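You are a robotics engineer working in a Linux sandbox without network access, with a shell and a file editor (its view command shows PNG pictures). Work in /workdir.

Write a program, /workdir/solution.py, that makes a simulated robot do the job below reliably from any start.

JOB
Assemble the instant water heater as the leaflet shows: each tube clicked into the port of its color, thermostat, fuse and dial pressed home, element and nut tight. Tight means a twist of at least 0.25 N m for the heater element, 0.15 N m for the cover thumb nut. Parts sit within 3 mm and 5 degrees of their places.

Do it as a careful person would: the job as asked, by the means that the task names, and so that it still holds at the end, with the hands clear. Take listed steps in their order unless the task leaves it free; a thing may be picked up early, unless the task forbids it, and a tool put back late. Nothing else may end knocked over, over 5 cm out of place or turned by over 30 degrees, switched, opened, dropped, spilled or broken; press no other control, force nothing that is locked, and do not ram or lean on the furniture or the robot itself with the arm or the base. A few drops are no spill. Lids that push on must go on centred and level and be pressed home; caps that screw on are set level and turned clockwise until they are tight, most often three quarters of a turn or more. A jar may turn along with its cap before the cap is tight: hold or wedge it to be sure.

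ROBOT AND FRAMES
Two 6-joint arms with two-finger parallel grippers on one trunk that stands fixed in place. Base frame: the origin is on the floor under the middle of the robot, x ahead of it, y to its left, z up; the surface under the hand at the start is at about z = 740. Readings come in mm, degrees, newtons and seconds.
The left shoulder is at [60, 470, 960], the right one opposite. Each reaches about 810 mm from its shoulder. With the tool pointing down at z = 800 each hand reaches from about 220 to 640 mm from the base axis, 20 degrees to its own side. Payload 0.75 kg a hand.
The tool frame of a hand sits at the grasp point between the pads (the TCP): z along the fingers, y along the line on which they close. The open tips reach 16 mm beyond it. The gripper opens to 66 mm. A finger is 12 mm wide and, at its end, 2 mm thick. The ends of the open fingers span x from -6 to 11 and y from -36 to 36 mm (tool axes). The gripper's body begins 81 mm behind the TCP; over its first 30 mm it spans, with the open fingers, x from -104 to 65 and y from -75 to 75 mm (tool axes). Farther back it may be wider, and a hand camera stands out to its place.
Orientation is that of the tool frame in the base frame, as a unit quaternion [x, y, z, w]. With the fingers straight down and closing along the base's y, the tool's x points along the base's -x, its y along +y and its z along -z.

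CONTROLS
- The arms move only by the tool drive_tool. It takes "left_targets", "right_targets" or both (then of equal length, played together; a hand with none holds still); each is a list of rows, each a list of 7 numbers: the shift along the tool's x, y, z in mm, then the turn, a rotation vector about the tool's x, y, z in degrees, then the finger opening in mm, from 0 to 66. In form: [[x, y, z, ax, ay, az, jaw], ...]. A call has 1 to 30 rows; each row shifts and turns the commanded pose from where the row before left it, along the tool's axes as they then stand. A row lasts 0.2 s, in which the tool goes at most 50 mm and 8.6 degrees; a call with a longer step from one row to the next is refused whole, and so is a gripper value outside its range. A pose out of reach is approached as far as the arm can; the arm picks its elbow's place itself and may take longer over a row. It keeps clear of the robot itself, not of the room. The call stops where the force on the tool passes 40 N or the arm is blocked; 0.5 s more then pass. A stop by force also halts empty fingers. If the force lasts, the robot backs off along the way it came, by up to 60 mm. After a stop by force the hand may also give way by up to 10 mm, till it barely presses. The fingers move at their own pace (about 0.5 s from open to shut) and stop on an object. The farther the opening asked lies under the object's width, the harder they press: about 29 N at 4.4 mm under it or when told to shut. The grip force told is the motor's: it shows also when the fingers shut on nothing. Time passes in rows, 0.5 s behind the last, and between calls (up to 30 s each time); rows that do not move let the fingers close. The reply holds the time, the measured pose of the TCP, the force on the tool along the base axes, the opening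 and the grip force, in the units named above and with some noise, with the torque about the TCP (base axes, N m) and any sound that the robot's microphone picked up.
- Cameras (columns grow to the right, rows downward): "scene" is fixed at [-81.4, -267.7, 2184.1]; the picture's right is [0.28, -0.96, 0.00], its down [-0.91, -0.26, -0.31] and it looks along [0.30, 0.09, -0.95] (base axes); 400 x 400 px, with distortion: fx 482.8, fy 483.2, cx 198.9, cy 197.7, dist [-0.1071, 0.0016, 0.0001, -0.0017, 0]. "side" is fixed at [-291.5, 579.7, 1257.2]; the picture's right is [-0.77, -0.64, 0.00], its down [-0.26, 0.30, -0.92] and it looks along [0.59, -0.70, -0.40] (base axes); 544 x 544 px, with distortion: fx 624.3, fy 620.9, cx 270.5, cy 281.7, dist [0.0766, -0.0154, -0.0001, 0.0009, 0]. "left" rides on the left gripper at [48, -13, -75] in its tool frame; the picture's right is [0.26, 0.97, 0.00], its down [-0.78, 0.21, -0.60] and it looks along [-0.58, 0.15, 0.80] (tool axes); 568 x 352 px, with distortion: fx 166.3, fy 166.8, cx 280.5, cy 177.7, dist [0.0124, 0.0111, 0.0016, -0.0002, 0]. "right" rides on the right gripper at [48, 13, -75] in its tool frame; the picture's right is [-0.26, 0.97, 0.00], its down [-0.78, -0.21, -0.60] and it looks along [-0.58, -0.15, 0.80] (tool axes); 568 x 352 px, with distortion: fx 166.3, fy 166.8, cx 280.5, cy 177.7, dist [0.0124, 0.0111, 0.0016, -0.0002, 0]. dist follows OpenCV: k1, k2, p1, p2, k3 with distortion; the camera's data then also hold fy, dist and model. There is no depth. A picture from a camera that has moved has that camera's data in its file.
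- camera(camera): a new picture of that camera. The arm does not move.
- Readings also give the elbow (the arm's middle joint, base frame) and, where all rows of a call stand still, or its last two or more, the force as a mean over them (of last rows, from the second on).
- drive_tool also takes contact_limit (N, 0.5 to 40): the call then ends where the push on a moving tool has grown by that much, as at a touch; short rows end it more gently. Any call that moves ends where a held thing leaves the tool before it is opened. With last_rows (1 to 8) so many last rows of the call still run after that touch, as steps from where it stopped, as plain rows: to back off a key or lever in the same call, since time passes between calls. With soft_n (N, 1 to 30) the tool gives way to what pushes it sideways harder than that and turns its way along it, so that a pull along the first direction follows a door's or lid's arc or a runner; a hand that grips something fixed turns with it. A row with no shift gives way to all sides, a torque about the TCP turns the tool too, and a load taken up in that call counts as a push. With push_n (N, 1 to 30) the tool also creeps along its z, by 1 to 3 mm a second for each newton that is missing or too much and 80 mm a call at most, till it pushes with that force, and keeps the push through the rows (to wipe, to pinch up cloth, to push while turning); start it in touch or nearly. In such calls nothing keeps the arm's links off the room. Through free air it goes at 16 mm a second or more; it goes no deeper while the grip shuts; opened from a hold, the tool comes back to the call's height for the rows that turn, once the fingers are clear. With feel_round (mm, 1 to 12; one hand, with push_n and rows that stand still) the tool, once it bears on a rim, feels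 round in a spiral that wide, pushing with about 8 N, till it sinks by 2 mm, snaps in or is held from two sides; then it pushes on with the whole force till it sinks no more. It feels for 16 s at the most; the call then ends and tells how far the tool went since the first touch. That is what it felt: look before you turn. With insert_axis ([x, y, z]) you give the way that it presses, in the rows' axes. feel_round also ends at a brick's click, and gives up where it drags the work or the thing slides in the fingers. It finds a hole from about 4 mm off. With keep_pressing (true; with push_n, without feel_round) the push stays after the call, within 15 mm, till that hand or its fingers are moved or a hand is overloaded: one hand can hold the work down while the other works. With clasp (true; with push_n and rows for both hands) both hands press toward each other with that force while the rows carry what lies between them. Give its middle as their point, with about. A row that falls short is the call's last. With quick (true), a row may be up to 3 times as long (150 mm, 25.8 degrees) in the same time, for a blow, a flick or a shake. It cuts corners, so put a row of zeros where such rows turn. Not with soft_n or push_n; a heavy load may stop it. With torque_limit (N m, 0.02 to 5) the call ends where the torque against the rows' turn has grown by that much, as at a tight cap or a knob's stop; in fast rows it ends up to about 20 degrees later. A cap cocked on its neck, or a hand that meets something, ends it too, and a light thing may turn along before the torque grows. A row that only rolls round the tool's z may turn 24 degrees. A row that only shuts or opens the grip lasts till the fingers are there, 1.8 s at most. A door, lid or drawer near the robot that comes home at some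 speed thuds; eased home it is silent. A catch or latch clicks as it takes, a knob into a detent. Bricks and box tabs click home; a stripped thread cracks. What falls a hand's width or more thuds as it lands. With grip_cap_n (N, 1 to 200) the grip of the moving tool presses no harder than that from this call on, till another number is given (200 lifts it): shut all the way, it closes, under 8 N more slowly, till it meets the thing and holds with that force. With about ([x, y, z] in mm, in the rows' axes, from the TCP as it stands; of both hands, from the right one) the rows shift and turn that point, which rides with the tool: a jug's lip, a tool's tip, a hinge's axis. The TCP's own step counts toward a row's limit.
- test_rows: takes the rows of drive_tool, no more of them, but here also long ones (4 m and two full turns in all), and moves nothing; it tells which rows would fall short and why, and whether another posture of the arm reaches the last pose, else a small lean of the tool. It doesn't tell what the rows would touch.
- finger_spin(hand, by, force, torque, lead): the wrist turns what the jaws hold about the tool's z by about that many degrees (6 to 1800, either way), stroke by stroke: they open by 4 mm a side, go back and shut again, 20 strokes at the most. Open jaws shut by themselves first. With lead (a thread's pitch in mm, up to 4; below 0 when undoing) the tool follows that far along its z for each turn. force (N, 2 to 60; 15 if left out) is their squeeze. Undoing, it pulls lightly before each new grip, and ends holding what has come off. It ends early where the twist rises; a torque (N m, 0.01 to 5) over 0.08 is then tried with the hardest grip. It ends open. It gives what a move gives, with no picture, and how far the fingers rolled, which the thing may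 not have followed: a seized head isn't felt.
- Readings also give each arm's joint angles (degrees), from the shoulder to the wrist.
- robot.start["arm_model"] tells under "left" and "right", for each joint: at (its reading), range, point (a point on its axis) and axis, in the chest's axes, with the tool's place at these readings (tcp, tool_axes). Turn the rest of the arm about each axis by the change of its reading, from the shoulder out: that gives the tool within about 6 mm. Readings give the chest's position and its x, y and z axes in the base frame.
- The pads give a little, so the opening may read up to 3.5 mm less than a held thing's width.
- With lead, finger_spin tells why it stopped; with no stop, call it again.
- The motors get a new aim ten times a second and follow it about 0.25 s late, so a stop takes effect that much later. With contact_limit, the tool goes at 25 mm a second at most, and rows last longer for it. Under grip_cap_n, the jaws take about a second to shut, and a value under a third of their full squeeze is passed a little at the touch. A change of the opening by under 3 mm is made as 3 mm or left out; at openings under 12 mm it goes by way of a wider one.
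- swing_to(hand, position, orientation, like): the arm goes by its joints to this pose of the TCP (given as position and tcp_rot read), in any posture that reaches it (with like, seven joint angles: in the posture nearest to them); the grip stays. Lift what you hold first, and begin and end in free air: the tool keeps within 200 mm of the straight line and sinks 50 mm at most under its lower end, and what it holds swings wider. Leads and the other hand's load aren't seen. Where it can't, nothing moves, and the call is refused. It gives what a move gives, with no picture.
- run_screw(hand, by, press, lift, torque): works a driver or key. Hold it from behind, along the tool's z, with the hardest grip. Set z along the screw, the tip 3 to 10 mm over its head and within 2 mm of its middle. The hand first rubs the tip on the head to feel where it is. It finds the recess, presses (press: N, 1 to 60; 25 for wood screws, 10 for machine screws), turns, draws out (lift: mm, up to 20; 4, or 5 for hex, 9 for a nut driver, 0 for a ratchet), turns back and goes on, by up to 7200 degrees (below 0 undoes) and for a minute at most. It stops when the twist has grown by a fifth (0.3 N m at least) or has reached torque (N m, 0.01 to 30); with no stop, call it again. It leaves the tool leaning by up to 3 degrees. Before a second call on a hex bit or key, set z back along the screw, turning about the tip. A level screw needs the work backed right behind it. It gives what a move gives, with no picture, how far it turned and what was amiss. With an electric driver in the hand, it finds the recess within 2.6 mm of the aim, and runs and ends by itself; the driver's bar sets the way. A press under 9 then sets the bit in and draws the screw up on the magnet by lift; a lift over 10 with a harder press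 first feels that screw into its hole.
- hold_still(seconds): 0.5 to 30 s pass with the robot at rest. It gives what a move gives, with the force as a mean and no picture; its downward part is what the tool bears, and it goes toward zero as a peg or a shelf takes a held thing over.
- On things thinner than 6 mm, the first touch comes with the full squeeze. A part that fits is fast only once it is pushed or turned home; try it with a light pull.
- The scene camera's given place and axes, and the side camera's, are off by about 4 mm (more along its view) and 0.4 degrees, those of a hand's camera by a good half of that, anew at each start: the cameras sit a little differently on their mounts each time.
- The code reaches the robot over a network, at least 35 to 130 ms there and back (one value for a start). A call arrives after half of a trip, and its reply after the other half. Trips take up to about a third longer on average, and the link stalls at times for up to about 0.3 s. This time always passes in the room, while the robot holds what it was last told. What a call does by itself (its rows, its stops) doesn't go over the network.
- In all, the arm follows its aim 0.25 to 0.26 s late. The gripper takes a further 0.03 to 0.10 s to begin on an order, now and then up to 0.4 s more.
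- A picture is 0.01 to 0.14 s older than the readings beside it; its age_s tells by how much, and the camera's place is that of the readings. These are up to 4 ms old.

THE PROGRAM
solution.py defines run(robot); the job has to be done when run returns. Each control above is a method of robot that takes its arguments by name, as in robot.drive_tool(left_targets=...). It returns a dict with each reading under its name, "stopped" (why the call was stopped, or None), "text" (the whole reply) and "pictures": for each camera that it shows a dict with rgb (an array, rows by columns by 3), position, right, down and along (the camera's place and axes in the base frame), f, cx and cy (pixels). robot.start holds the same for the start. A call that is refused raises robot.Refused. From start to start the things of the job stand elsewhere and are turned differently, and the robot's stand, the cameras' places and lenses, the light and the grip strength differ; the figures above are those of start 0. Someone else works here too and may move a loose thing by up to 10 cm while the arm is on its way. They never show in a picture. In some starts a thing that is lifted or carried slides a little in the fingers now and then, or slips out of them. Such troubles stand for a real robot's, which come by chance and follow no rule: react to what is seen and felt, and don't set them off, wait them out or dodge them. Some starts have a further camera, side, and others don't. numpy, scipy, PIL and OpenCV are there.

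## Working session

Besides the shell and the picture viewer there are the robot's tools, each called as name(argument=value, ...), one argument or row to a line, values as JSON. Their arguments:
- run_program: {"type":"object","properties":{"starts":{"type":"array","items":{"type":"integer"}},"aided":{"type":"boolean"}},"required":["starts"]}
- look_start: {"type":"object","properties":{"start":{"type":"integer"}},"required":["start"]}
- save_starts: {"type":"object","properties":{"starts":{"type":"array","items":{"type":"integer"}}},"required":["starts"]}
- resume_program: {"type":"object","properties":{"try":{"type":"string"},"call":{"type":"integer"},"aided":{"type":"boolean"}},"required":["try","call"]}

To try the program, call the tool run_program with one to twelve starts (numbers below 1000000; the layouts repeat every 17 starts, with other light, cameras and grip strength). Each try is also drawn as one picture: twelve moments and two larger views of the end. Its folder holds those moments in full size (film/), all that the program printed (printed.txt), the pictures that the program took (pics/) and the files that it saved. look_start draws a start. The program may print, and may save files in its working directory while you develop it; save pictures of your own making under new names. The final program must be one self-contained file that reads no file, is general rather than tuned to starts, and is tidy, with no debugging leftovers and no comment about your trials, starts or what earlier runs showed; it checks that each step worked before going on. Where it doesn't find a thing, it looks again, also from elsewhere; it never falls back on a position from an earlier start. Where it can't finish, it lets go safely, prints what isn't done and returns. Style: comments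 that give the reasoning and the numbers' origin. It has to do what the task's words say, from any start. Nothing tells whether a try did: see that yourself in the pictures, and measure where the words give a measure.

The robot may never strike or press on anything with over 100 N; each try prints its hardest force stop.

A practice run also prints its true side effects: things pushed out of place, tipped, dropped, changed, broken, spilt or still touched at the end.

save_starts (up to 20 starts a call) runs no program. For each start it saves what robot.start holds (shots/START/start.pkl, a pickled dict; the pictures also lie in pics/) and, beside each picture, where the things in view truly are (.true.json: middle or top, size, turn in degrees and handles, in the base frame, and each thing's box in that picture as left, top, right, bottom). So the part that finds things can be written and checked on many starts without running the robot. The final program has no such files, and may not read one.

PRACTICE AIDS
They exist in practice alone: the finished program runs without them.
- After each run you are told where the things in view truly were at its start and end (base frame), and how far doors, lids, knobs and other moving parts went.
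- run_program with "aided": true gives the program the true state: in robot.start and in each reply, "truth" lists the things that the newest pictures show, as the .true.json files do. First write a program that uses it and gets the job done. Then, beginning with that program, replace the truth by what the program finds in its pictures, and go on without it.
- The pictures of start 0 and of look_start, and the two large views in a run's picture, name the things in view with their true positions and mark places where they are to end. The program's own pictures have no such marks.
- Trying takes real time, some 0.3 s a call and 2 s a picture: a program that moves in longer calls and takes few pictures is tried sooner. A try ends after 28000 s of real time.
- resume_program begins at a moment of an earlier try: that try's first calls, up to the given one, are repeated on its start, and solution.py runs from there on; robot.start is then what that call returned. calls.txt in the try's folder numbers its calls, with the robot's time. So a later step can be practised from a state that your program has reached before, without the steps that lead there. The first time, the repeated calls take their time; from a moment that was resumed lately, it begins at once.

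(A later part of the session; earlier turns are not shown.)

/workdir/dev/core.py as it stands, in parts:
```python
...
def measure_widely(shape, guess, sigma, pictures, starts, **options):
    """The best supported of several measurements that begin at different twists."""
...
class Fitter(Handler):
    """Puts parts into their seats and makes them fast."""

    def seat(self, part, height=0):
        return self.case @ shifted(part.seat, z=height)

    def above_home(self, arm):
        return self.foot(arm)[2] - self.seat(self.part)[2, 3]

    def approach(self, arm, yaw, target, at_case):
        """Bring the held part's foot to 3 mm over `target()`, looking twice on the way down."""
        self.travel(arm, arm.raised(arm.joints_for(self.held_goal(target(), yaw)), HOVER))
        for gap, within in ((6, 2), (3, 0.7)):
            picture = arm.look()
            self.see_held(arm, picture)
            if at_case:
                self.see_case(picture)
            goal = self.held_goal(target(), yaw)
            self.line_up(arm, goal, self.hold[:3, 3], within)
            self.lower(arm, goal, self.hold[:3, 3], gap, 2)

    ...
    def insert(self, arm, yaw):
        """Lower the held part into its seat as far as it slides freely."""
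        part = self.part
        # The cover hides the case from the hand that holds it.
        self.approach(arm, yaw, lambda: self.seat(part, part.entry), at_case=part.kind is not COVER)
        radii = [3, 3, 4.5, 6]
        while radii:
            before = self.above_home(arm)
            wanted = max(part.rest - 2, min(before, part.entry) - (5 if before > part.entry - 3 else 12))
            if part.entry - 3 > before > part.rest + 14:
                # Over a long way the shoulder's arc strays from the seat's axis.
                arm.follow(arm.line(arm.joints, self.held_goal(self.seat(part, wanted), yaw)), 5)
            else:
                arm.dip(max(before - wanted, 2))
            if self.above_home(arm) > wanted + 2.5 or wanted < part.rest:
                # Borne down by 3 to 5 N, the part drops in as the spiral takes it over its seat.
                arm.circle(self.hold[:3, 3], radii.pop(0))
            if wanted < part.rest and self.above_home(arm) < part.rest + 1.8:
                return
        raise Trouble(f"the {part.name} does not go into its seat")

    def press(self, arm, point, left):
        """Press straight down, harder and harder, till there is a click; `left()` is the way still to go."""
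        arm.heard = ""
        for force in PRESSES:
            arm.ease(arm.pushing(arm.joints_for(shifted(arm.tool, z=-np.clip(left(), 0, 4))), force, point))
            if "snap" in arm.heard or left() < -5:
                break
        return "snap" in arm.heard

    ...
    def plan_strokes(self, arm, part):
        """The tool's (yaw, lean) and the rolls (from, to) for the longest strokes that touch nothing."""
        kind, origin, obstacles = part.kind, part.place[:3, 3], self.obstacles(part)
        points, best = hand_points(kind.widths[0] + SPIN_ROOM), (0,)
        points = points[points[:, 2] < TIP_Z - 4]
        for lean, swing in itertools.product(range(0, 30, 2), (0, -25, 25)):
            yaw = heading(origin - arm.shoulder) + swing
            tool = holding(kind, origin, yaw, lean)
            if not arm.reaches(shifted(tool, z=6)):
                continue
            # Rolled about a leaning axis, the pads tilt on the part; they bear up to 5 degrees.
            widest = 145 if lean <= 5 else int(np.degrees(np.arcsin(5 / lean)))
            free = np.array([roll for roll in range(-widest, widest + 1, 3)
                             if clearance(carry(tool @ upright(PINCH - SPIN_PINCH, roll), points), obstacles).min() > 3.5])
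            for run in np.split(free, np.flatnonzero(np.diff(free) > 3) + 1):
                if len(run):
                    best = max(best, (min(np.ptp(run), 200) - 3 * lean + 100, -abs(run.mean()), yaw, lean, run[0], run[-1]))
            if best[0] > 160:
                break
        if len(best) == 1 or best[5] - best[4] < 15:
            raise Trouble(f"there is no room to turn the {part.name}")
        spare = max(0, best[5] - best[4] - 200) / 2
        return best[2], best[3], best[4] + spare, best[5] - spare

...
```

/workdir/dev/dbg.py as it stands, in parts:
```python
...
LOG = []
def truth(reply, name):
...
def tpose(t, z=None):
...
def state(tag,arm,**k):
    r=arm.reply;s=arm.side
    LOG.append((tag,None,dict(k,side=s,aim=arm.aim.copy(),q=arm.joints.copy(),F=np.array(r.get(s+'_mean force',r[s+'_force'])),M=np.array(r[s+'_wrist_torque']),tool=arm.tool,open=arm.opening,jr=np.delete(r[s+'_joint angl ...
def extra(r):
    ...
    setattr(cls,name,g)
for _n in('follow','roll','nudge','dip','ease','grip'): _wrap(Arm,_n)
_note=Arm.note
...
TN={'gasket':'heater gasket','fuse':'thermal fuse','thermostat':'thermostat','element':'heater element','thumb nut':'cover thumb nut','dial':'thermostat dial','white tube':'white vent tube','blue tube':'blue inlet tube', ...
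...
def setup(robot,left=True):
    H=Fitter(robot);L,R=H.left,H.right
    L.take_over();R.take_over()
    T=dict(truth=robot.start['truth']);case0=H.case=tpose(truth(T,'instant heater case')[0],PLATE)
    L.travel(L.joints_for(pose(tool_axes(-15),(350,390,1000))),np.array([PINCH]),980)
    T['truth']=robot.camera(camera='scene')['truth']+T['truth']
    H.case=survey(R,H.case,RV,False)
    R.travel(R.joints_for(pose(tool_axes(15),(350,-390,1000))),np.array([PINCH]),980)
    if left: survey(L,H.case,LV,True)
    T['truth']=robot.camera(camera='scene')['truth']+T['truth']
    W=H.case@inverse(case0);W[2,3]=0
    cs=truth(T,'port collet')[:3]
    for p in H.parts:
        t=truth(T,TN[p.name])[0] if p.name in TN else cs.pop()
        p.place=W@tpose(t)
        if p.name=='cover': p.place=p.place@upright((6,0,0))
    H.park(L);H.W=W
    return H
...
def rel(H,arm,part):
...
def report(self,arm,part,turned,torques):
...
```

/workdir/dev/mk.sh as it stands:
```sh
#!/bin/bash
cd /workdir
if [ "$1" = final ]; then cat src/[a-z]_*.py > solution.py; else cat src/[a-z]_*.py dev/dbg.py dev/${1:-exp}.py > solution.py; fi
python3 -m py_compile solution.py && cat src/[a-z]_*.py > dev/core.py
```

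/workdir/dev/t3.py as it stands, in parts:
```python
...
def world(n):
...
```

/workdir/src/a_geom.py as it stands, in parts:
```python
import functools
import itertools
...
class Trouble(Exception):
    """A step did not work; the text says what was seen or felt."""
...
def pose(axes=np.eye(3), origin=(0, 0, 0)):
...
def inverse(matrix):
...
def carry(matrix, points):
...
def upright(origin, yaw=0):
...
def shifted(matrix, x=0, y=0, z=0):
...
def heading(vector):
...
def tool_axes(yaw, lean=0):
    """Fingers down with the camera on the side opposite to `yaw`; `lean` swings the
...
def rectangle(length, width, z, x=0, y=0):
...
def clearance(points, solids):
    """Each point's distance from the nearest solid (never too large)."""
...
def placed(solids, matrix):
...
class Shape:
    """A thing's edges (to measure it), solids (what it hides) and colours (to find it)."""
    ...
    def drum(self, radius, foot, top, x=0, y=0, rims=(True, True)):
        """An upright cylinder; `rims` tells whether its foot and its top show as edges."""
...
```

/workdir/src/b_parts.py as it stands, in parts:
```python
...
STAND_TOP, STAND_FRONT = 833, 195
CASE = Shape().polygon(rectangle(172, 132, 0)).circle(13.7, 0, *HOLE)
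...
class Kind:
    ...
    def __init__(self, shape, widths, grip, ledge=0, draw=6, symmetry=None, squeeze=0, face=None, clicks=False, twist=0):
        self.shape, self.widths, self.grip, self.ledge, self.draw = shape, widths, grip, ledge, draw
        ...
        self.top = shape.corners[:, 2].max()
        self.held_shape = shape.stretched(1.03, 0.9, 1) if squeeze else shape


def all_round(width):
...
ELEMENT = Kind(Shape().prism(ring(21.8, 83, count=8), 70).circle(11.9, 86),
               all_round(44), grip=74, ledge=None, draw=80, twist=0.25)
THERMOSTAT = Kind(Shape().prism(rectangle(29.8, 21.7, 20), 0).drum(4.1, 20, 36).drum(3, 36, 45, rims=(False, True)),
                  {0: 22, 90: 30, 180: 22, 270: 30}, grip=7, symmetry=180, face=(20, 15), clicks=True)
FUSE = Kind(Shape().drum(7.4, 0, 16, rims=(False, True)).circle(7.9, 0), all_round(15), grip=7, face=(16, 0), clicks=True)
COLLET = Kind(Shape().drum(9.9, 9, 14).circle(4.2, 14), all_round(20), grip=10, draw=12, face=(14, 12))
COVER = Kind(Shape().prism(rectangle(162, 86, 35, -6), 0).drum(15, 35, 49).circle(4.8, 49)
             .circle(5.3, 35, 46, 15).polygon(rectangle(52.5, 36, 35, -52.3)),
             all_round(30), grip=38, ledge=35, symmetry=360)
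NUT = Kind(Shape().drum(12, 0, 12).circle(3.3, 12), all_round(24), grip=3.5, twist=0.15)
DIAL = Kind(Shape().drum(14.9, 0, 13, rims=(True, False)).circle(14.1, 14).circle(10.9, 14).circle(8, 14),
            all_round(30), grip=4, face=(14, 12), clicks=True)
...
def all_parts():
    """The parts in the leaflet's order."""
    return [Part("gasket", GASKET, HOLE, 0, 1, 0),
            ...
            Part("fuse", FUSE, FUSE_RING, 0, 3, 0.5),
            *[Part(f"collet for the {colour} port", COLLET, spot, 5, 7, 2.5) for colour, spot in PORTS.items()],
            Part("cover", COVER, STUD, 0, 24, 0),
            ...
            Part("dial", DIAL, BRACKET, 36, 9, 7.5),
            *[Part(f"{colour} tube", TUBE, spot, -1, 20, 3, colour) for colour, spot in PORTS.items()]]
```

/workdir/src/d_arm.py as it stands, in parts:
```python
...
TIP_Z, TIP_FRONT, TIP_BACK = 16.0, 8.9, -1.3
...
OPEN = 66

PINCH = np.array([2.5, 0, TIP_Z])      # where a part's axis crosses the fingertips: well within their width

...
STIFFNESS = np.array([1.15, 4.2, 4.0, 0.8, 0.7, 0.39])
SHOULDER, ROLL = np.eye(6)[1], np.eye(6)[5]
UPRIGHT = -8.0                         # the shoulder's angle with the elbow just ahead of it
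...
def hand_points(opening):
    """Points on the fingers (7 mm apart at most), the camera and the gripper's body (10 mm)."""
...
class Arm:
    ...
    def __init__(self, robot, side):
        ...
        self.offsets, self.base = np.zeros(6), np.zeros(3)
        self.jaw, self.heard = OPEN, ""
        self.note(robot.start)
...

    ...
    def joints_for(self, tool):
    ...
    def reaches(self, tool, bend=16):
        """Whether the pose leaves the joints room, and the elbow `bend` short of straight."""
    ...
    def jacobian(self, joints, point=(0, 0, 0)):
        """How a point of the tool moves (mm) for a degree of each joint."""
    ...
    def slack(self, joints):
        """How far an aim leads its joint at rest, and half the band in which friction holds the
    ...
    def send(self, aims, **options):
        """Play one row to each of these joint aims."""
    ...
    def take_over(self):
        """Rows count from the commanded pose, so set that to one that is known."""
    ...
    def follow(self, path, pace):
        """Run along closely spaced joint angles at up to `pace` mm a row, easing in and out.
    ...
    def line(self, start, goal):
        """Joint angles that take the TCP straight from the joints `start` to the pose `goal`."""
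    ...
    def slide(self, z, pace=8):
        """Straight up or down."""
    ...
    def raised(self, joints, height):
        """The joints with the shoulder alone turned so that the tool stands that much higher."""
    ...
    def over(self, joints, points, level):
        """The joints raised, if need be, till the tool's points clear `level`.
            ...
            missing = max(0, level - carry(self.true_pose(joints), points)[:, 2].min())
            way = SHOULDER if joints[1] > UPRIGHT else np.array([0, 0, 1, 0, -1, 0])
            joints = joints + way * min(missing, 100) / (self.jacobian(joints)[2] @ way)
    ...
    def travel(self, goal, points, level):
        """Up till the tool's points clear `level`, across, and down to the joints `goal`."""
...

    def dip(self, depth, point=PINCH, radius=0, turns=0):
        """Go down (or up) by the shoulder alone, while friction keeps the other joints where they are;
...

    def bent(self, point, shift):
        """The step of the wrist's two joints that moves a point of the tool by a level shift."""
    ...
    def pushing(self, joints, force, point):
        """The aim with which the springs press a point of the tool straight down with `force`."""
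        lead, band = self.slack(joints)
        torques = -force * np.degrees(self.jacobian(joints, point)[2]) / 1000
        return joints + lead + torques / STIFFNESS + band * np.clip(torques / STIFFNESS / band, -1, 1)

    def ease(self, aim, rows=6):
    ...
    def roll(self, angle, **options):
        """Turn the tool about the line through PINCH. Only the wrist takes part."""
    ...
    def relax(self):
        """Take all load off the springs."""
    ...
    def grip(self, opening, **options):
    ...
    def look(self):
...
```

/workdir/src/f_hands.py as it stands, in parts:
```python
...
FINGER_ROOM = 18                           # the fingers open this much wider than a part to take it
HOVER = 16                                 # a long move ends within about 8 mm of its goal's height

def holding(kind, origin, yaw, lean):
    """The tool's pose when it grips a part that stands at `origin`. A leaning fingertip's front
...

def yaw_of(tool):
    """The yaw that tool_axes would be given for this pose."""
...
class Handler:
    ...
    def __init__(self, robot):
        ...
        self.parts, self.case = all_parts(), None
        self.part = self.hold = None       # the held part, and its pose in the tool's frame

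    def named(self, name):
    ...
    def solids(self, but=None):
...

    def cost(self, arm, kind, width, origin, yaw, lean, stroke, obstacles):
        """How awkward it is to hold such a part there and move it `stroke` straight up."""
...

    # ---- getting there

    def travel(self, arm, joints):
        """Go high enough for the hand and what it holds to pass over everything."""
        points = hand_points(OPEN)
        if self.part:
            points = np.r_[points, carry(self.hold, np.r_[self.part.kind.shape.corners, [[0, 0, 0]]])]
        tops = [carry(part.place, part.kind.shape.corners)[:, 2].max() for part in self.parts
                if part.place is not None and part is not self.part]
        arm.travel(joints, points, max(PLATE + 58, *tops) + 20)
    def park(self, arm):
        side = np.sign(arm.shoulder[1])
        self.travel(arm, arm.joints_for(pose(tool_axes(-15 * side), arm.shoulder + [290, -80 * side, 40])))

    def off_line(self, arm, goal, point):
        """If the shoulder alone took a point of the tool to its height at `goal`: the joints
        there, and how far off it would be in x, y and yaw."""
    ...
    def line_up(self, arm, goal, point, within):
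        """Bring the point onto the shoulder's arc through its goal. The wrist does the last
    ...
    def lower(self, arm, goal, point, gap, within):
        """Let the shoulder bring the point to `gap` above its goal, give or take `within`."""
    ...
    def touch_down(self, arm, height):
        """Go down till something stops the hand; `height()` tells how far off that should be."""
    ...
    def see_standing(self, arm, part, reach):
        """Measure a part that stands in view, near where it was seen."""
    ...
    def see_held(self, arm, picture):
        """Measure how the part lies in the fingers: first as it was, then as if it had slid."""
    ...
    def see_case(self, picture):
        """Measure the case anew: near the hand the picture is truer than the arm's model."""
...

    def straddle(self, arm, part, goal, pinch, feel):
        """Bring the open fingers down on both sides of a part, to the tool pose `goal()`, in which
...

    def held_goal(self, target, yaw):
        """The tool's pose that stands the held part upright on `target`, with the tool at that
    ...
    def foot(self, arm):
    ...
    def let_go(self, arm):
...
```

```bash
cd /workdir; python3 - <<'E'
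def sub(f,a,b):
    s=open(f).read();assert a in s,(f,a);open(f,'w').write(s.replace(a,b))
f='src/b_parts.py'
sub(f,'all_round(44), grip=74','all_round(44), grip=71')
sub(f,'rectangle(29.8, 21.7, 20), 0).drum(4.1, 20, 36).drum(3, 36, 45','rectangle(29.2, 21.7, 20.3), 0).drum(4.2, 20.3, 36.3).drum(3, 36.3, 45')
sub(f,'Shape().drum(7.4, 0, 16, rims=(False, True)).circle(7.9, 0), all_round(15), grip=7,','Shape().drum(7.3, 0, 15.8, rims=(False, True)).circle(7.7, 1.7), all_round(15), grip=7,')
sub(f,'Shape().drum(9.9, 9, 14).circle(4.2, 14), all_round(20), grip=10,','Shape().drum(10.05, 6, 14).circle(5.65, 14).circle(4.3, 12.5), all_round(20), grip=8,')
sub(f,'Shape().drum(12, 0, 12).circle(3.3, 12), all_round(24), grip=3.5','Shape().drum(12.5, 2, 11).circle(3.45, 11.3), all_round(25), grip=4')
sub(f,'Shape().drum(14.9, 0, 13, rims=(True, False)).circle(14.1, 14).circle(10.9, 14).circle(8, 14)','Shape().drum(14.9, 0, 13.6).circle(10.9, 14.9).circle(8, 14.9)')
sub(f,'COLLET, spot, 5, 7, 2.5','COLLET, spot, 5.8, 6, 1.8')
sub(f,'TUBE, spot, -1, 20, 3','TUBE, spot, 0, 19.8, 2.5')
s=open('src/d_arm.py').read()
a=s.index('    def dip(');b=s.index('    def bent')
s=s[:a]+'''    def dip(self, depth):
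        """Go down (or up) by the shoulder alone, while friction keeps the other joints where they are.

        From rest this takes up only most of the friction and so falls short; going on, it is exact.
        """
        lead, band = self.slack(self.joints)
        taken = np.sign(depth) * (self.aim - self.joints - lead)[1]
        start = self.aim + SHOULDER * np.sign(depth) * max(0, 0.6 * band[1] - taken)
        way = self.raised(self.joints, -depth) - self.joints
        shares = np.linspace(0, 1, int(abs(depth) / 3) + 3)[1:]
        self.send([start + way * share * (2 - share) for share in shares])

    def circle(self, point, radius, turns=2):
        """Let the wrist's aim lead a point of the tool round a level circle while it bears on something.

        The shaking lets the elbow give way to the load, about 4 N, so its aim makes up for that.
        """
        middle = self.aim + ELBOW * self.torques(self.joints, 4, point) / STIFFNESS
        shares = np.linspace(0, 1, 7 * turns + 3)[1:]
        spots = radius * np.minimum(1, 6 * np.minimum(shares, 1 - shares)) * np.exp(2j * np.pi * (turns + 0.3) * shares)
        self.send([middle + self.bent(point, [spot.real, spot.imag]) for spot in spots] + [self.aim])

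    def torques(self, joints, force, point):
        """The joints' torques that press a point of the tool straight down with `force`."""
        return -force * np.degrees(self.jacobian(joints, point)[2]) / 1000

'''+s[b:]
s=s.replace('''        torques = -force * np.degrees(self.jacobian(joints, point)[2]) / 1000
        return joints + lead + torques / STIFFNESS + band * np.clip(torques / STIFFNESS / band, -1, 1)''','''        wound = self.torques(joints, force, point) / STIFFNESS
        return joints + lead + wound + np.clip(wound, -band, band)''')
s=s.replace('SHOULDER, ROLL = np.eye(6)[1], np.eye(6)[5]','SHOULDER, ELBOW, WRIST, ROLL = np.eye(6)[[1, 2, 4, 5]]').replace('np.array([0, 0, 1, 0, -1, 0])','ELBOW - WRIST')
s=s.replace('PINCH = np.array([2.5, 0, TIP_Z])','PINCH = np.array([3.0, 0, TIP_Z])')
open('src/d_arm.py','w').write(s)

s=open('src/f_hands.py').read()
a=s.index('    def cost(');b=s.index('    # ---- getting there')
s=s[:a]+'''    def cost(self, arm, tool, opening, stroke, obstacles, depth):
        """How awkward the tool's pose is, with a stroke straight up from it and with the fingers
        reaching `depth` down the sides of a part."""
        if not (arm.reaches(tool) and arm.reaches(shifted(tool, z=stroke))):
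            return np.inf
        joints, points = arm.joints_for(tool), hand_points(opening)
        wanted = np.minimum(12, 0.3 * (TIP_Z - points[:, 2]))
        crowding = np.max(wanted - clearance(carry(tool, points), obstacles))
        # On the shoulder's slanting arc the fingers should come down beside the part, not onto it.
        arc = arm.jacobian(joints, PINCH)[:, 1]
        sweep = abs(arc @ tool[:3, 1] / arc[2]) * min(depth, 24)
        # An elbow near straight makes the arm's height uncertain.
        return (3 * max(0, crowding) + max(0, sweep - 4) + abs(joints[5]) / 45 + abs(joints[3]) / 8
                + max(0, 22 - joints[4]) + max(0, 30 - joints[2] + arm.crank) / 5)

    def plan(self, arm, part, target, entry, source=None):
        """The least awkward way for this arm to take the part from its place to `target`."""
        kind, obstacles = part.kind, self.obstacles(part)
        source = part.place if source is None else source
        best = Plan(np.inf, arm, 0, 0, 0)
        for lean in range(0, 40, 3):
            if lean / 2 >= best.cost:
                break

            def cost(place, turn, width, stroke):
                return self.cost(arm, place @ holding(kind, turn, lean), width + FINGER_ROOM, stroke, obstacles, kind.top - kind.grip)

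            put = functools.cache(lambda turn, width: (cost(target, turn, width, entry), turn))
            for turn, width in kind.widths.items():
                here = lean / 2 + cost(source, turn, width, kind.draw)
                if here < best.cost:
                    there, end_turn = min(put(other % 360, width) for other in range(turn, turn + 360, kind.symmetry or 15))
                    if here + there < best.cost:
                        best = Plan(here + there, arm, lean, turn, heading(target[:3, 0]) + end_turn)
        return best

'''+s[b:]
a=s.index('def holding(');b=s.index('def yaw_of')
s=s[:a]+'''# The tool leans by `lean` throughout; it grips at `turn` from the part's own x and ends at `yaw`.
Plan = collections.namedtuple("Plan", "cost arm lean turn yaw")


def holding(kind, turn, lean):
    """The tool's pose, in a part's frame, when it grips that part. A leaning fingertip's lower
    corner dips, so the grip is that much higher."""
    axes = tool_axes(turn, lean)
    height = kind.grip + (TIP_FRONT - PINCH[0]) * abs(np.sin(np.radians(lean))) * 0.7
    return pose(axes, [0, 0, height] - axes @ PINCH)


'''+s[b:]
a=s.index('    def straddle(');b=s.index('    def held_goal')
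s=s[:a]+'''    def straddle(self, arm, part, goal, feel):
        """Bring the open fingers down on both sides of a part, to the tool pose `goal()`."""
        kind = part.kind

        def over_ledge():
            tips = [(x, side * arm.opening / 2, TIP_Z) for x in (TIP_BACK, TIP_FRONT) for side in (1, -1)]
            return carry(arm.tool, tips)[:, 2].min() - part.place[2, 3] - kind.ledge

        # The fingers come down beside the part only once it has been seen from just above.
        self.travel(arm, arm.raised(arm.joints_for(goal()), kind.top - kind.grip + 22))
        self.see_standing(arm, part, 8)
        self.line_up(arm, goal(), PINCH, 2)
        if feel and kind.ledge is not None:
            # A picture cannot tell a small thing's height to the millimetre; a touch beside it can.
            rise = self.touch_down(arm, over_ledge)
            part.place = shifted(part.place, z=rise if abs(rise) < 6 else 0)
        self.lower(arm, goal(), PINCH, 4, 2.5)
        self.see_standing(arm, part, 4)
        self.line_up(arm, goal(), PINCH, 1.2)
        self.lower(arm, goal(), PINCH, 0, 1)

    def shut(self, arm, kind, width):
        """Shut the fingers; tell whether they hold something of that width. The pads give up to 3.5 mm."""
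        arm.grip(kind.squeeze)
        return (kind.squeeze or width) - 3.5 < arm.opening < width + 1.5

    def pick(self, part, plan):
        arm, kind, first_yaw = plan.arm, part.kind, heading(part.place[:3, 0])

        def goal():
            place = part.place if kind.symmetry else upright(part.place[:3, 3], first_yaw)
            return place @ holding(kind, plan.turn, plan.lean)

        arm.jaw = min(OPEN, kind.widths[plan.turn] + FINGER_ROOM)
        self.straddle(arm, part, goal, feel=True)
        if not self.shut(arm, kind, kind.widths[plan.turn]):
            raise Trouble(f"the fingers shut to {arm.opening:.0f} mm on the {part.name}")
        if kind.squeeze:
            part.place = upright(part.place[:3, 3], yaw_of(arm.tool))
        self.part, self.hold, self.carrying = part, inverse(arm.tool) @ part.place, plan
        self.hold[1, 3] -= carry(self.hold, (0, 0, kind.grip))[1]
        arm.slide(kind.draw + 4)

'''+s[b:]
s=s.replace('''        self.part = self.hold = None       # the held part, and its pose in the tool's frame''','''        # The held part, its pose in the tool's frame, and the plan by which it is carried.
        self.part = self.hold = self.carrying = None''')
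s=s.replace('''    def travel(self, arm, joints):
        """Go high enough for the hand and what it holds to pass over everything."""
''','''    def travel(self, arm, joints):
        """Go high enough for the hand and what it holds to pass over everything. One arm works at a time."""
        other = self.left if arm is self.right else self.right
        if not (other.parked or arm.parked is None):
            self.park(other)
        arm.parked = False
''')
s=s.replace('''        side = np.sign(arm.shoulder[1])
        self.travel(arm, arm.joints_for(pose(tool_axes(-15 * side), arm.shoulder + [290, -80 * side, 40])))
''','''        side = np.sign(arm.shoulder[1])
        arm.parked = None
        self.travel(arm, arm.joints_for(pose(tool_axes(-15 * side), arm.shoulder + [290, -80 * side, 40])))
        arm.parked = True
''')
open('src/f_hands.py','w').write(s)
sub('src/d_arm.py','self.jaw, self.heard = OPEN, ""','self.jaw, self.heard, self.parked = OPEN, "", False')
sub('src/a_geom.py','import functools','import collections\nimport functools')
E
cat > src/g_steps.py <<'E'


# ---------------------------------------------------------------- fitting parts

# Where a part is offered to its seat, try by try (mm): the seats catch it from about 1.5 mm off.
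OFFERS = [(0, 0), (0, 0), (1.6, 0), (-1.6, 0), (0, 1.6), (0, -1.6)]
IN_FINGERS = (8, 13, 18, 22)           # N; under more a part slides up between the pads
FROM_ABOVE = (10, 18, 24, 29, 34)      # N; the robot stops by itself where it reads 40
SPIN_ROOM = 10                         # the fingers open this much for the way back of a stroke


class Fitter(Handler):
    """Puts parts into their seats and makes them fast."""

    def seat(self, part, height=0):
        return self.case @ shifted(part.seat, z=height)

    def above_home(self, arm):
        return self.foot(arm)[2] - self.seat(self.part)[2, 3]

    def approach(self, arm, yaw, target, at_case):
        """Bring the held part's foot to 3 mm over `target()`, looking twice on the way down."""
        if np.linalg.norm(self.foot(arm) - target()[:3, 3]) > 25:
            self.travel(arm, arm.raised(arm.joints_for(self.held_goal(target(), yaw)), HOVER))
        for gap, within in ((6, 2), (3, 0.6)):
            picture = arm.look()
            self.see_held(arm, picture)
            if at_case:
                self.see_case(picture)
            goal = self.held_goal(target(), yaw)
            self.line_up(arm, goal, self.hold[:3, 3], within)
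            self.lower(arm, goal, self.hold[:3, 3], gap, 2)

    def set_down(self, arm, yaw, target):
        part = self.part
        self.approach(arm, yaw, lambda: shifted(target, z=4), at_case=False)
        self.touch_down(arm, lambda: self.foot(arm)[2] - target[2, 3])
        self.let_go(arm)
        part.place = upright((*part.place[:2, 3], target[2, 3]), heading(part.place[:3, 0]))

    def slide_in(self, arm, yaw):
        """Lower the held part from just over its seat; tell whether it got as far as it slides freely."""
        part, circled = self.part, 0
        for _ in range(16):
            before = self.above_home(arm)
            wanted = max(part.rest - 2.5, part.entry - 3.5 if before > part.entry - 2 else before - 10)
            if before < part.entry - 2 and wanted > part.rest + 10:
                # Over a long way the shoulder's arc would stray from the seat's axis.
                arm.follow(arm.line(arm.joints, self.held_goal(self.seat(part, wanted), yaw)), 4)
                stuck = self.above_home(arm) > before - 3
            else:
                arm.dip(np.clip(before - wanted, 2, 7))
                stuck = self.above_home(arm) > before - 0.6 * np.clip(before - wanted, 2, 7) or wanted < part.rest
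            if stuck:
                # Borne down by about 4 N, the part drops as the circle takes it over the opening.
                before = self.above_home(arm)
                arm.circle(self.hold[:3, 3], 2.8)
                circled = 0 if self.above_home(arm) < before - 1.5 else circled + 1
            if stuck and self.above_home(arm) < part.rest + 2:
                return True
            if circled == (1 if before > part.entry - 2 else 2):
                break
        return False

    def insert(self, arm, yaw):
        """Put the held part into its seat, and press it if it clicks; tell whether it did."""
        part = self.part
        for offer in OFFERS:
            # The cover hides the case from the hand that holds it.
            self.approach(arm, yaw, lambda: shifted(self.seat(part, part.entry), *offer), at_case=part.kind is not COVER)
            if self.slide_in(arm, yaw):
                clicked = part.kind.clicks and self.press(arm, self.hold[:3, 3], lambda: self.above_home(arm), IN_FINGERS)
                # A part that hardly sinks before its click may as well be standing on the seat's rim.
                if clicked or part.entry - part.rest > 3 or offer is OFFERS[-1]:
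                    return clicked
            arm.relax()
            arm.slide(max(6, part.entry + 10 - self.above_home(arm)))
        raise Trouble(f"the {part.name} does not go into its seat")

    def press(self, arm, point, left, forces):
        """Press straight down, harder and harder, till there is a click; `left()` is the way still to go."""
        arm.heard = ""
        for force in forces:
            arm.ease(arm.pushing(arm.joints_for(shifted(arm.tool, z=-np.clip(left(), 0, 3))), force, point))
            if "snap" in arm.heard or left() < -5 or arm.reply[arm.side + "_force"][2] > 32:
                break
        return "snap" in arm.heard

    def press_from_above(self, part):
        """Press a part that stands in its seat with the fingertips, which cannot slide as a grip does."""
        kind, (height, opening) = part.kind, part.kind.face
        obstacles, choices = self.obstacles(part), []
        for arm, lean, turn in itertools.product((self.right, self.left), range(0, 40, 4), kind.widths):
            # A leaning fingertip presses with its front corner.
            axes, point = tool_axes(turn, lean), np.array([TIP_FRONT - 1 if lean else 3.8, 0, TIP_Z])
            tool = pose(axes, [0, 0, height] - axes @ point)
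            choices.append((lean / 2 + self.cost(arm, self.seat(part) @ tool, opening, 12, obstacles, 0), arm, tool, point))
        cost, arm, tool, point = min(choices, key=lambda choice: choice[0])
        if cost == np.inf:
            raise Trouble(f"the top of the {part.name} is out of reach")
        above = arm.raised(arm.joints_for(self.seat(part) @ tool), kind.top - height + part.rest + HOVER)
        arm.jaw = opening + 20
        if np.abs(above - arm.joints).max() < 12:
            arm.follow(np.linspace(arm.joints, above, 4), 10)
        else:
            self.travel(arm, above)
        self.see_seated(arm, part)
        arm.grip(opening)
        goal = self.seat(part, (inverse(self.seat(part)) @ part.place)[2, 3]) @ tool
        self.line_up(arm, goal, point, 1)
        self.lower(arm, goal, point, 3, 2)
        self.line_up(arm, goal, point, 1)
        arm.dip(6)
        clicked = self.press(arm, point, lambda: carry(arm.tool, point)[2] - self.seat(part, height)[2, 3], FROM_ABOVE)
        arm.relax()
        arm.slide(kind.top - height + 12)
        arm.grip(OPEN - 20)
        return arm, clicked

    def see_seated(self, arm, part):
        """How far above its home a part stands in its seat."""
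        picture = arm.look()
        self.see_case(picture)
        seat = self.seat(part)
        guess = upright(seat[:3, 3], heading(part.place[:3, 0])) if part.kind is ELEMENT else seat
        starts = [(0, 0, z, 0, 0, turn) for z in (0, part.rest) for turn in ((0, -15, 15) if part.kind is ELEMENT else (0,))]
        match = measure_widely(part.kind.shape, guess, (0.3, 0.3, 5, 0.3, 0.3, 8), [picture], starts,
                               screens=self.solids(part) + placed(CASE.solids, self.case))
        offset = (inverse(seat) @ match.place)[:3, 3]
        part.fitted = match.support > 0.5 and np.hypot(*offset[:2]) < 2 and -3 < offset[2] < part.rest + 3
        if not part.fitted:
            raise Trouble(f"the {part.name} is not seen in its seat")
        part.place = match.place
        return offset[2]

    # ---- threads

    def plan_strokes(self, arm, part):
        """The tool's pose on the seat, and the rolls from and to which it turns without touching anything."""
        kind, seat, obstacles = part.kind, self.seat(part), self.obstacles(part)
        points = hand_points(kind.widths[0] + SPIN_ROOM)
        points, choices = points[points[:, 2] < TIP_Z - 4], []
        for lean, swing in itertools.product(range(0, 30, 2), (0, -25, 25)):
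            tool = holding(kind, heading(seat[:3, 3] - arm.shoulder) - heading(seat[:3, 0]) + swing, lean)
            if not arm.reaches(seat @ tool, bend=26):
                continue
            # Rolled about a leaning axis, the pads tilt on the part; they bear up to 5 degrees.
            widest = 145 if lean <= 5 else int(np.degrees(np.arcsin(5 / lean)))
            free = np.array([roll for roll in range(-widest, widest + 1, 3)
                             if clearance(carry(seat @ rolled(tool, roll), points), obstacles).min() > 3.5])
            for run in np.split(free, np.flatnonzero(np.diff(free) > 3) + 1):
                if len(run) > 5:
                    spare = max(0, np.ptp(run) - 200) / 2
                    choices.append((np.ptp(run) - 2 * spare - 3 * lean - abs(swing) / 5, tool, run[0] + spare, run[-1] - spare))
            if choices and max(choice[0] for choice in choices) > 60:
                break
        if not choices:
            raise Trouble(f"there is no room to turn the {part.name}")
        return max(choices, key=lambda choice: choice[0])[1:]

    def stroke(self, arm, angle, twist, torques):
        """Turn the gripped part clockwise in steps, adding the torque read at each to `torques`.

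        Returns the angle turned and the twist reached, which is the torque beyond that of free
        turning. The stroke ends once the part stands still, since slipping pads wander off it.
        """
        steps, twists = int(np.ceil(angle / 20)), []
        for step in range(1, steps + 1):
            arm.roll(angle / steps)
            torques.append(-arm.tool[:3, 2] @ arm.reply[arm.side + "_wrist_torque"])
            twists.append(torques[-1] - np.median(torques))
            # A reading is good to 0.05 N m, so one has to be well over the mark or two just over it.
            reached = max(twists[-1] - 0.08, min(twists[-2:]) - 0.01 if step > 1 else 0)
            if reached >= twist or (step > 2 and min(twists[-3:]) > twist / 2):
                break
        return angle * step / steps, reached

    def screw(self, part):
        """Turn a part that rests on its thread, stroke by stroke, till it is tight."""
        arm, kind, width = self.right, part.kind, part.kind.widths[0]
        tool, first, last = self.plan_strokes(arm, part)

        def goal():
            # One height serves from the first turn to the last: the part sinks by 5 mm only.
            return upright((*part.place[:2, 3], self.seat(part)[2, 3]), heading(self.case[:3, 0])) @ rolled(tool, first)

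        arm.jaw = width + SPIN_ROOM
        self.straddle(arm, part, goal, feel=False)
        # The wrist's friction reads 0.1 to 0.2 N m; the readings of free turning soon replace this guess.
        torques, turned, twist, hard_strokes, missed = [0.15] * 3, 0, 0, 0, 0
        # 5 mm of a 1 mm thread are 1800 degrees.
        while turned < 3200 and hard_strokes < 4 and missed < 4:
            angle = 0
            if self.shut(arm, kind, width):
                if turned < 300:
                    arm.dip(3)          # till the thread has taken, the part needs bearing down
                angle, twist = self.stroke(arm, last - first, kind.twist, torques)
                self.report(arm, part, turned + angle, torques[-10:])
                arm.roll(-1)
            turned, hard_strokes, missed = turned + angle, hard_strokes + (twist > kind.twist / 2), 0 if angle else missed + 1
            arm.grip(width + SPIN_ROOM)
            if twist >= kind.twist:
                break
            if angle:
                arm.roll(1 - angle)
            self.line_up(arm, goal(), PINCH, 1.5)
            self.lower(arm, goal(), PINCH, 2 * missed, 1.8)
        arm.slide(kind.top - kind.grip + 12)
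        arm.take_over()
        if twist < kind.twist:
            raise Trouble(f"the {part.name} took a twist of {twist:.2f} N m only")
        return arm
E
cat > src/h_job.py <<'E'


# ---------------------------------------------------------------- the job

# The arms share little room over the table, but both reach the stand's top with an upright tool.
# The cover waits there, and its label serves as a table for handing small parts over.
COVER_REST = upright((110, -20, STAND_TOP), -90)
LABEL = upright((-52, 0, 35))
TRIES = 5


class Job(Fitter):
    """The leaflet's steps."""

    def best_plan(self, part, target, entry, source=None):
        return min((self.plan(arm, part, target, entry, source) for arm in (self.right, self.left)), key=lambda plan: plan.cost)

    def put_aside(self, part, target):
        plan = self.best_plan(part, target, 10)
        if plan.cost == np.inf:
            raise Trouble(f"the {part.name} is out of reach")
        self.pick(part, plan)
        self.set_down(plan.arm, plan.yaw, target)

    def fetch(self, part):
        """Take the part up, by way of the stand if no hand gets it to its seat with ease."""
        cover, stroke = self.named("cover"), part.entry + HOVER
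        plan = self.best_plan(part, self.seat(part), stroke)
        stop = COVER_REST if part is cover else COVER_REST @ LABEL
        if (part.kind.stands and not cover.fitted and plan.cost > 8
                and self.best_plan(part, self.seat(part), stroke, stop).cost + 6 < plan.cost):
            if part is not cover:
                self.persist(cover, self.rest_cover)
                stop = upright(carry(cover.place, LABEL[:3, 3]), heading(cover.place[:3, 0]))
            self.put_aside(part, stop)
            plan = self.best_plan(part, self.seat(part), stroke)
        if plan.cost == np.inf:
            raise Trouble(f"the {part.name} is out of reach")
        self.pick(part, plan)

    def rest_cover(self, cover):
        if self.part is cover:
            self.set_down(self.carrying.arm, self.carrying.yaw, COVER_REST)
        elif np.linalg.norm(cover.place[:3, 3] - COVER_REST[:3, 3]) > 30:
            self.put_aside(cover, COVER_REST)

    def install(self, part):
        """One step of the leaflet, from wherever an earlier attempt left off."""
        kind, clicked = part.kind, False
        if not part.fitted:
            if self.part is None:
                self.fetch(part)
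            arm = self.carrying.arm
            clicked = self.insert(arm, self.carrying.yaw)
            self.let_go(arm)
            height = self.see_seated(arm, part)
        if kind.twist:
            height = self.see_seated(self.screw(part), part)
        elif kind.face and not clicked:
            arm, clicked = self.press_from_above(part)
            height = self.see_seated(arm, part)
        elif part.fitted and "height" not in locals():
            height = 0
        # A click is proof enough; else the picture has to show the part down in its seat.
        if height > (3 if clicked else 1.5):
            raise Trouble(f"the {part.name} stands {height:.1f} mm high")
        self.note_done(part, height, clicked)

    def recover(self, part):
        """Get the hands clear after a trouble. What is still held stays held."""
        for arm in (self.right, self.left):
            if arm.parked:
                continue
            holds = self.part is not None and self.carrying.arm is arm and arm.opening > 5
            if not holds:
                arm.grip(min(OPEN, arm.opening + 11) if arm.opening > 5 else 30)
            arm.take_over()
            arm.slide(max(25, self.part.entry + 10 - self.above_home(arm)) if holds else 30)
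        if self.part is not None and self.carrying.arm.opening <= 5:
            self.part.last_seen, self.part.place = self.foot(self.carrying.arm), None
            self.part = None
        elif self.part is None and not part.fitted and part.place is not None:
            part.last_seen, part.place = part.place[:3, 3], None

    def persist(self, part, step):
        """Do a step with a part, looking for the part and beginning anew as often as need be."""
        for attempt in range(1, TRIES + 1):
            try:
                if part.place is None:
                    self.find(part)
                return step(part)
            except Trouble as trouble:
                if attempt == TRIES:
                    raise
                print(f"Trying again: {trouble}.")
                self.recover(part)

    def assemble(self):
        def farthest_first(parts):
            return sorted(parts, key=lambda part: -np.linalg.norm(self.seat(part)[:3, 3] - self.right.shoulder))

        # Within a step of the leaflet the far ports come first, so the hand needn't reach past a tube.
        self.parts = [part for _, alike in itertools.groupby(self.parts, lambda part: part.kind) for part in farthest_first(alike)]
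        for part in self.parts:
            self.persist(part, self.install)
        self.park(self.right)
E
python3 - <<'E'
def sub(f,a,b):
    s=open(f).read();assert a in s,(f,a);open(f,'w').write(s.replace(a,b))
import os;os.chdir('/workdir')
sub('src/f_hands.py','def yaw_of','''def rolled(tool, angle):
    """The tool's pose after a turn about the line through PINCH."""
    return tool @ upright(PINCH, angle) @ upright(-PINCH)


def yaw_of''')
sub('src/b_parts.py','''        self.held_shape''','''        self.stands = draw < 10
        self.held_shape''')
f='dev/dbg.py'
sub(f,'H=Fitter(robot)','H=Job(robot);H.left.parked=H.right.parked=True')
sub(f,"('follow','roll',","('follow','circle','roll',")
sub(f,"H.park(L);H.W=W","H.park(L);H.W=W;H.seen=[p.place for p in H.parts]")
open('dev/exp.py','w').write('''
def find(H,part):
    ts=[]
    for cam in('scene','right','left'): ts+=truth(H.robot.camera(camera=cam),TN.get(part.name,'port collet'))
    if not ts: H.park(H.left);H.park(H.right);ts=truth(H.robot.camera(camera='scene'),TN.get(part.name,'port collet'))
    if part.kind is COLLET: ts=[t for t in ts if all(np.linalg.norm(carry(H.W,t['centre'])[:2]-p.place[:2,3])>12 for p in H.parts if p is not part and p.kind is COLLET)]
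    t=min(ts,key=lambda t:np.linalg.norm(t['centre']-part.last_seen))
    print('   now',t['centre'],t['foot_top_z'],t['yaw'],'was',part.last_seen.round())
    if abs(t['foot_top_z'][1]-t['foot_top_z'][0]-part.kind.top)>4: raise ValueError('toppled')
    part.place=H.W@tpose(t)@upright((6*(part.name=='cover'),0,0))
Job.find=find
def main(robot):
    H=setup(robot,True);L,R=H.left,H.right
    far=lambda P:-np.hypot(*(P[:3,3]-R.shoulder)[:2])
    for p,P in zip(sorted(H.parts[4:7],key=lambda p:far(H.seat(p))),sorted([p.place for p in H.parts[4:7]],key=far)): p.place=P
    H.assemble()
''')
open(f,'a').write('''
_si=Fitter.slide_in
TR=[]
def si(self,arm,yaw):
    a=rel(self,arm,self.part)[0];ok=_si(self,arm,yaw);b=rel(self,arm,self.part)[0];TR.append('+' if ok else '-')
    LOG.append(('trial',None,dict(t=arm.reply['t'],name=self.part.name,a=a,b=b,ok=ok,F=arm.reply[arm.side+'_force'][2],lean=self.carrying.lean)));return ok
Fitter.slide_in=si
def note_done(self,part,h,c):
    print('%s:%s%d%s%s%.1f'%(part.name[:3],self.carrying.arm.side[0],self.carrying.lean,''.join(TR),'c' if c else ' ',h),end=' ');TR.clear()
Job.note_done=note_done
_rc=Job.recover
def rc(self,part):
    print('   t',round(max(self.left.reply['t'],self.right.reply['t'])),[l.split(' in ')[-1] for l in traceback.format_exc().split('\\n') if 'File' in l and ' in g' not in l][2:]);_rc(self,part)
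Job.recover=rc
''')
E
dev/mk.sh; cd dev; python3 - <<'E'
from t3 import *
import time
for n in (0,3,7,6):
    H=world(n);H.__class__=Job;out=[];t=time.time()
    for p in H.parts:
        pl=H.best_plan(p,H.seat(p),p.entry+HOVER);out.append('%s %s%.0f/%d'%(p.name[:3],pl.arm.side[0],pl.cost,pl.lean))
        p.place=H.seat(p,p.rest)
        if p.kind.twist:
            T,a,b=H.plan_strokes(H.right,p);out.append(str((round(np.degrees(np.arccos(-T[2,2]))),int(a),int(b))))
    print(n,*out,round(time.time()-t,1))
E
```

```text
0 gas l21/24 ele r8/15 (0, -22, 92) the l28/27 fus l41/39 col r3/0 col r2/0 col r2/0 cov l21/30 thu r1/0 (0, -101, 99) dia r0/0 blu r0/0 whi r0/0 red r3/6 3.5
3 gas l15/18 ele r11/21 (12, -24, 24) the l72/39 fus l19/27 col r15/18 col r3/6 col r2/0 cov l16/27 thu r1/0 (0, -101, 99) dia r0/0 blu r13/24 whi r6/12 red r0/0 3.9
7 gas l11/12 ele l10/18 (0, 11, 125) the l51/36 fus l55/39 col r8/12 col r15/18 col r33/24 cov l20/27 thu r4/6 (6, -56, 55) dia r13/15 blu r10/18 whi r14/24 red r21/30 4.7
6 gas rinf/0 ele r7/12 (0, -136, -22) the l23/24 fus l26/30 col r2/0 col r2/0 col r2/0 cov rinf/0 thu r0/0 (0, -101, 99) dia r1/0 blu r0/0 whi r0/0 red r0/0 2.7
```

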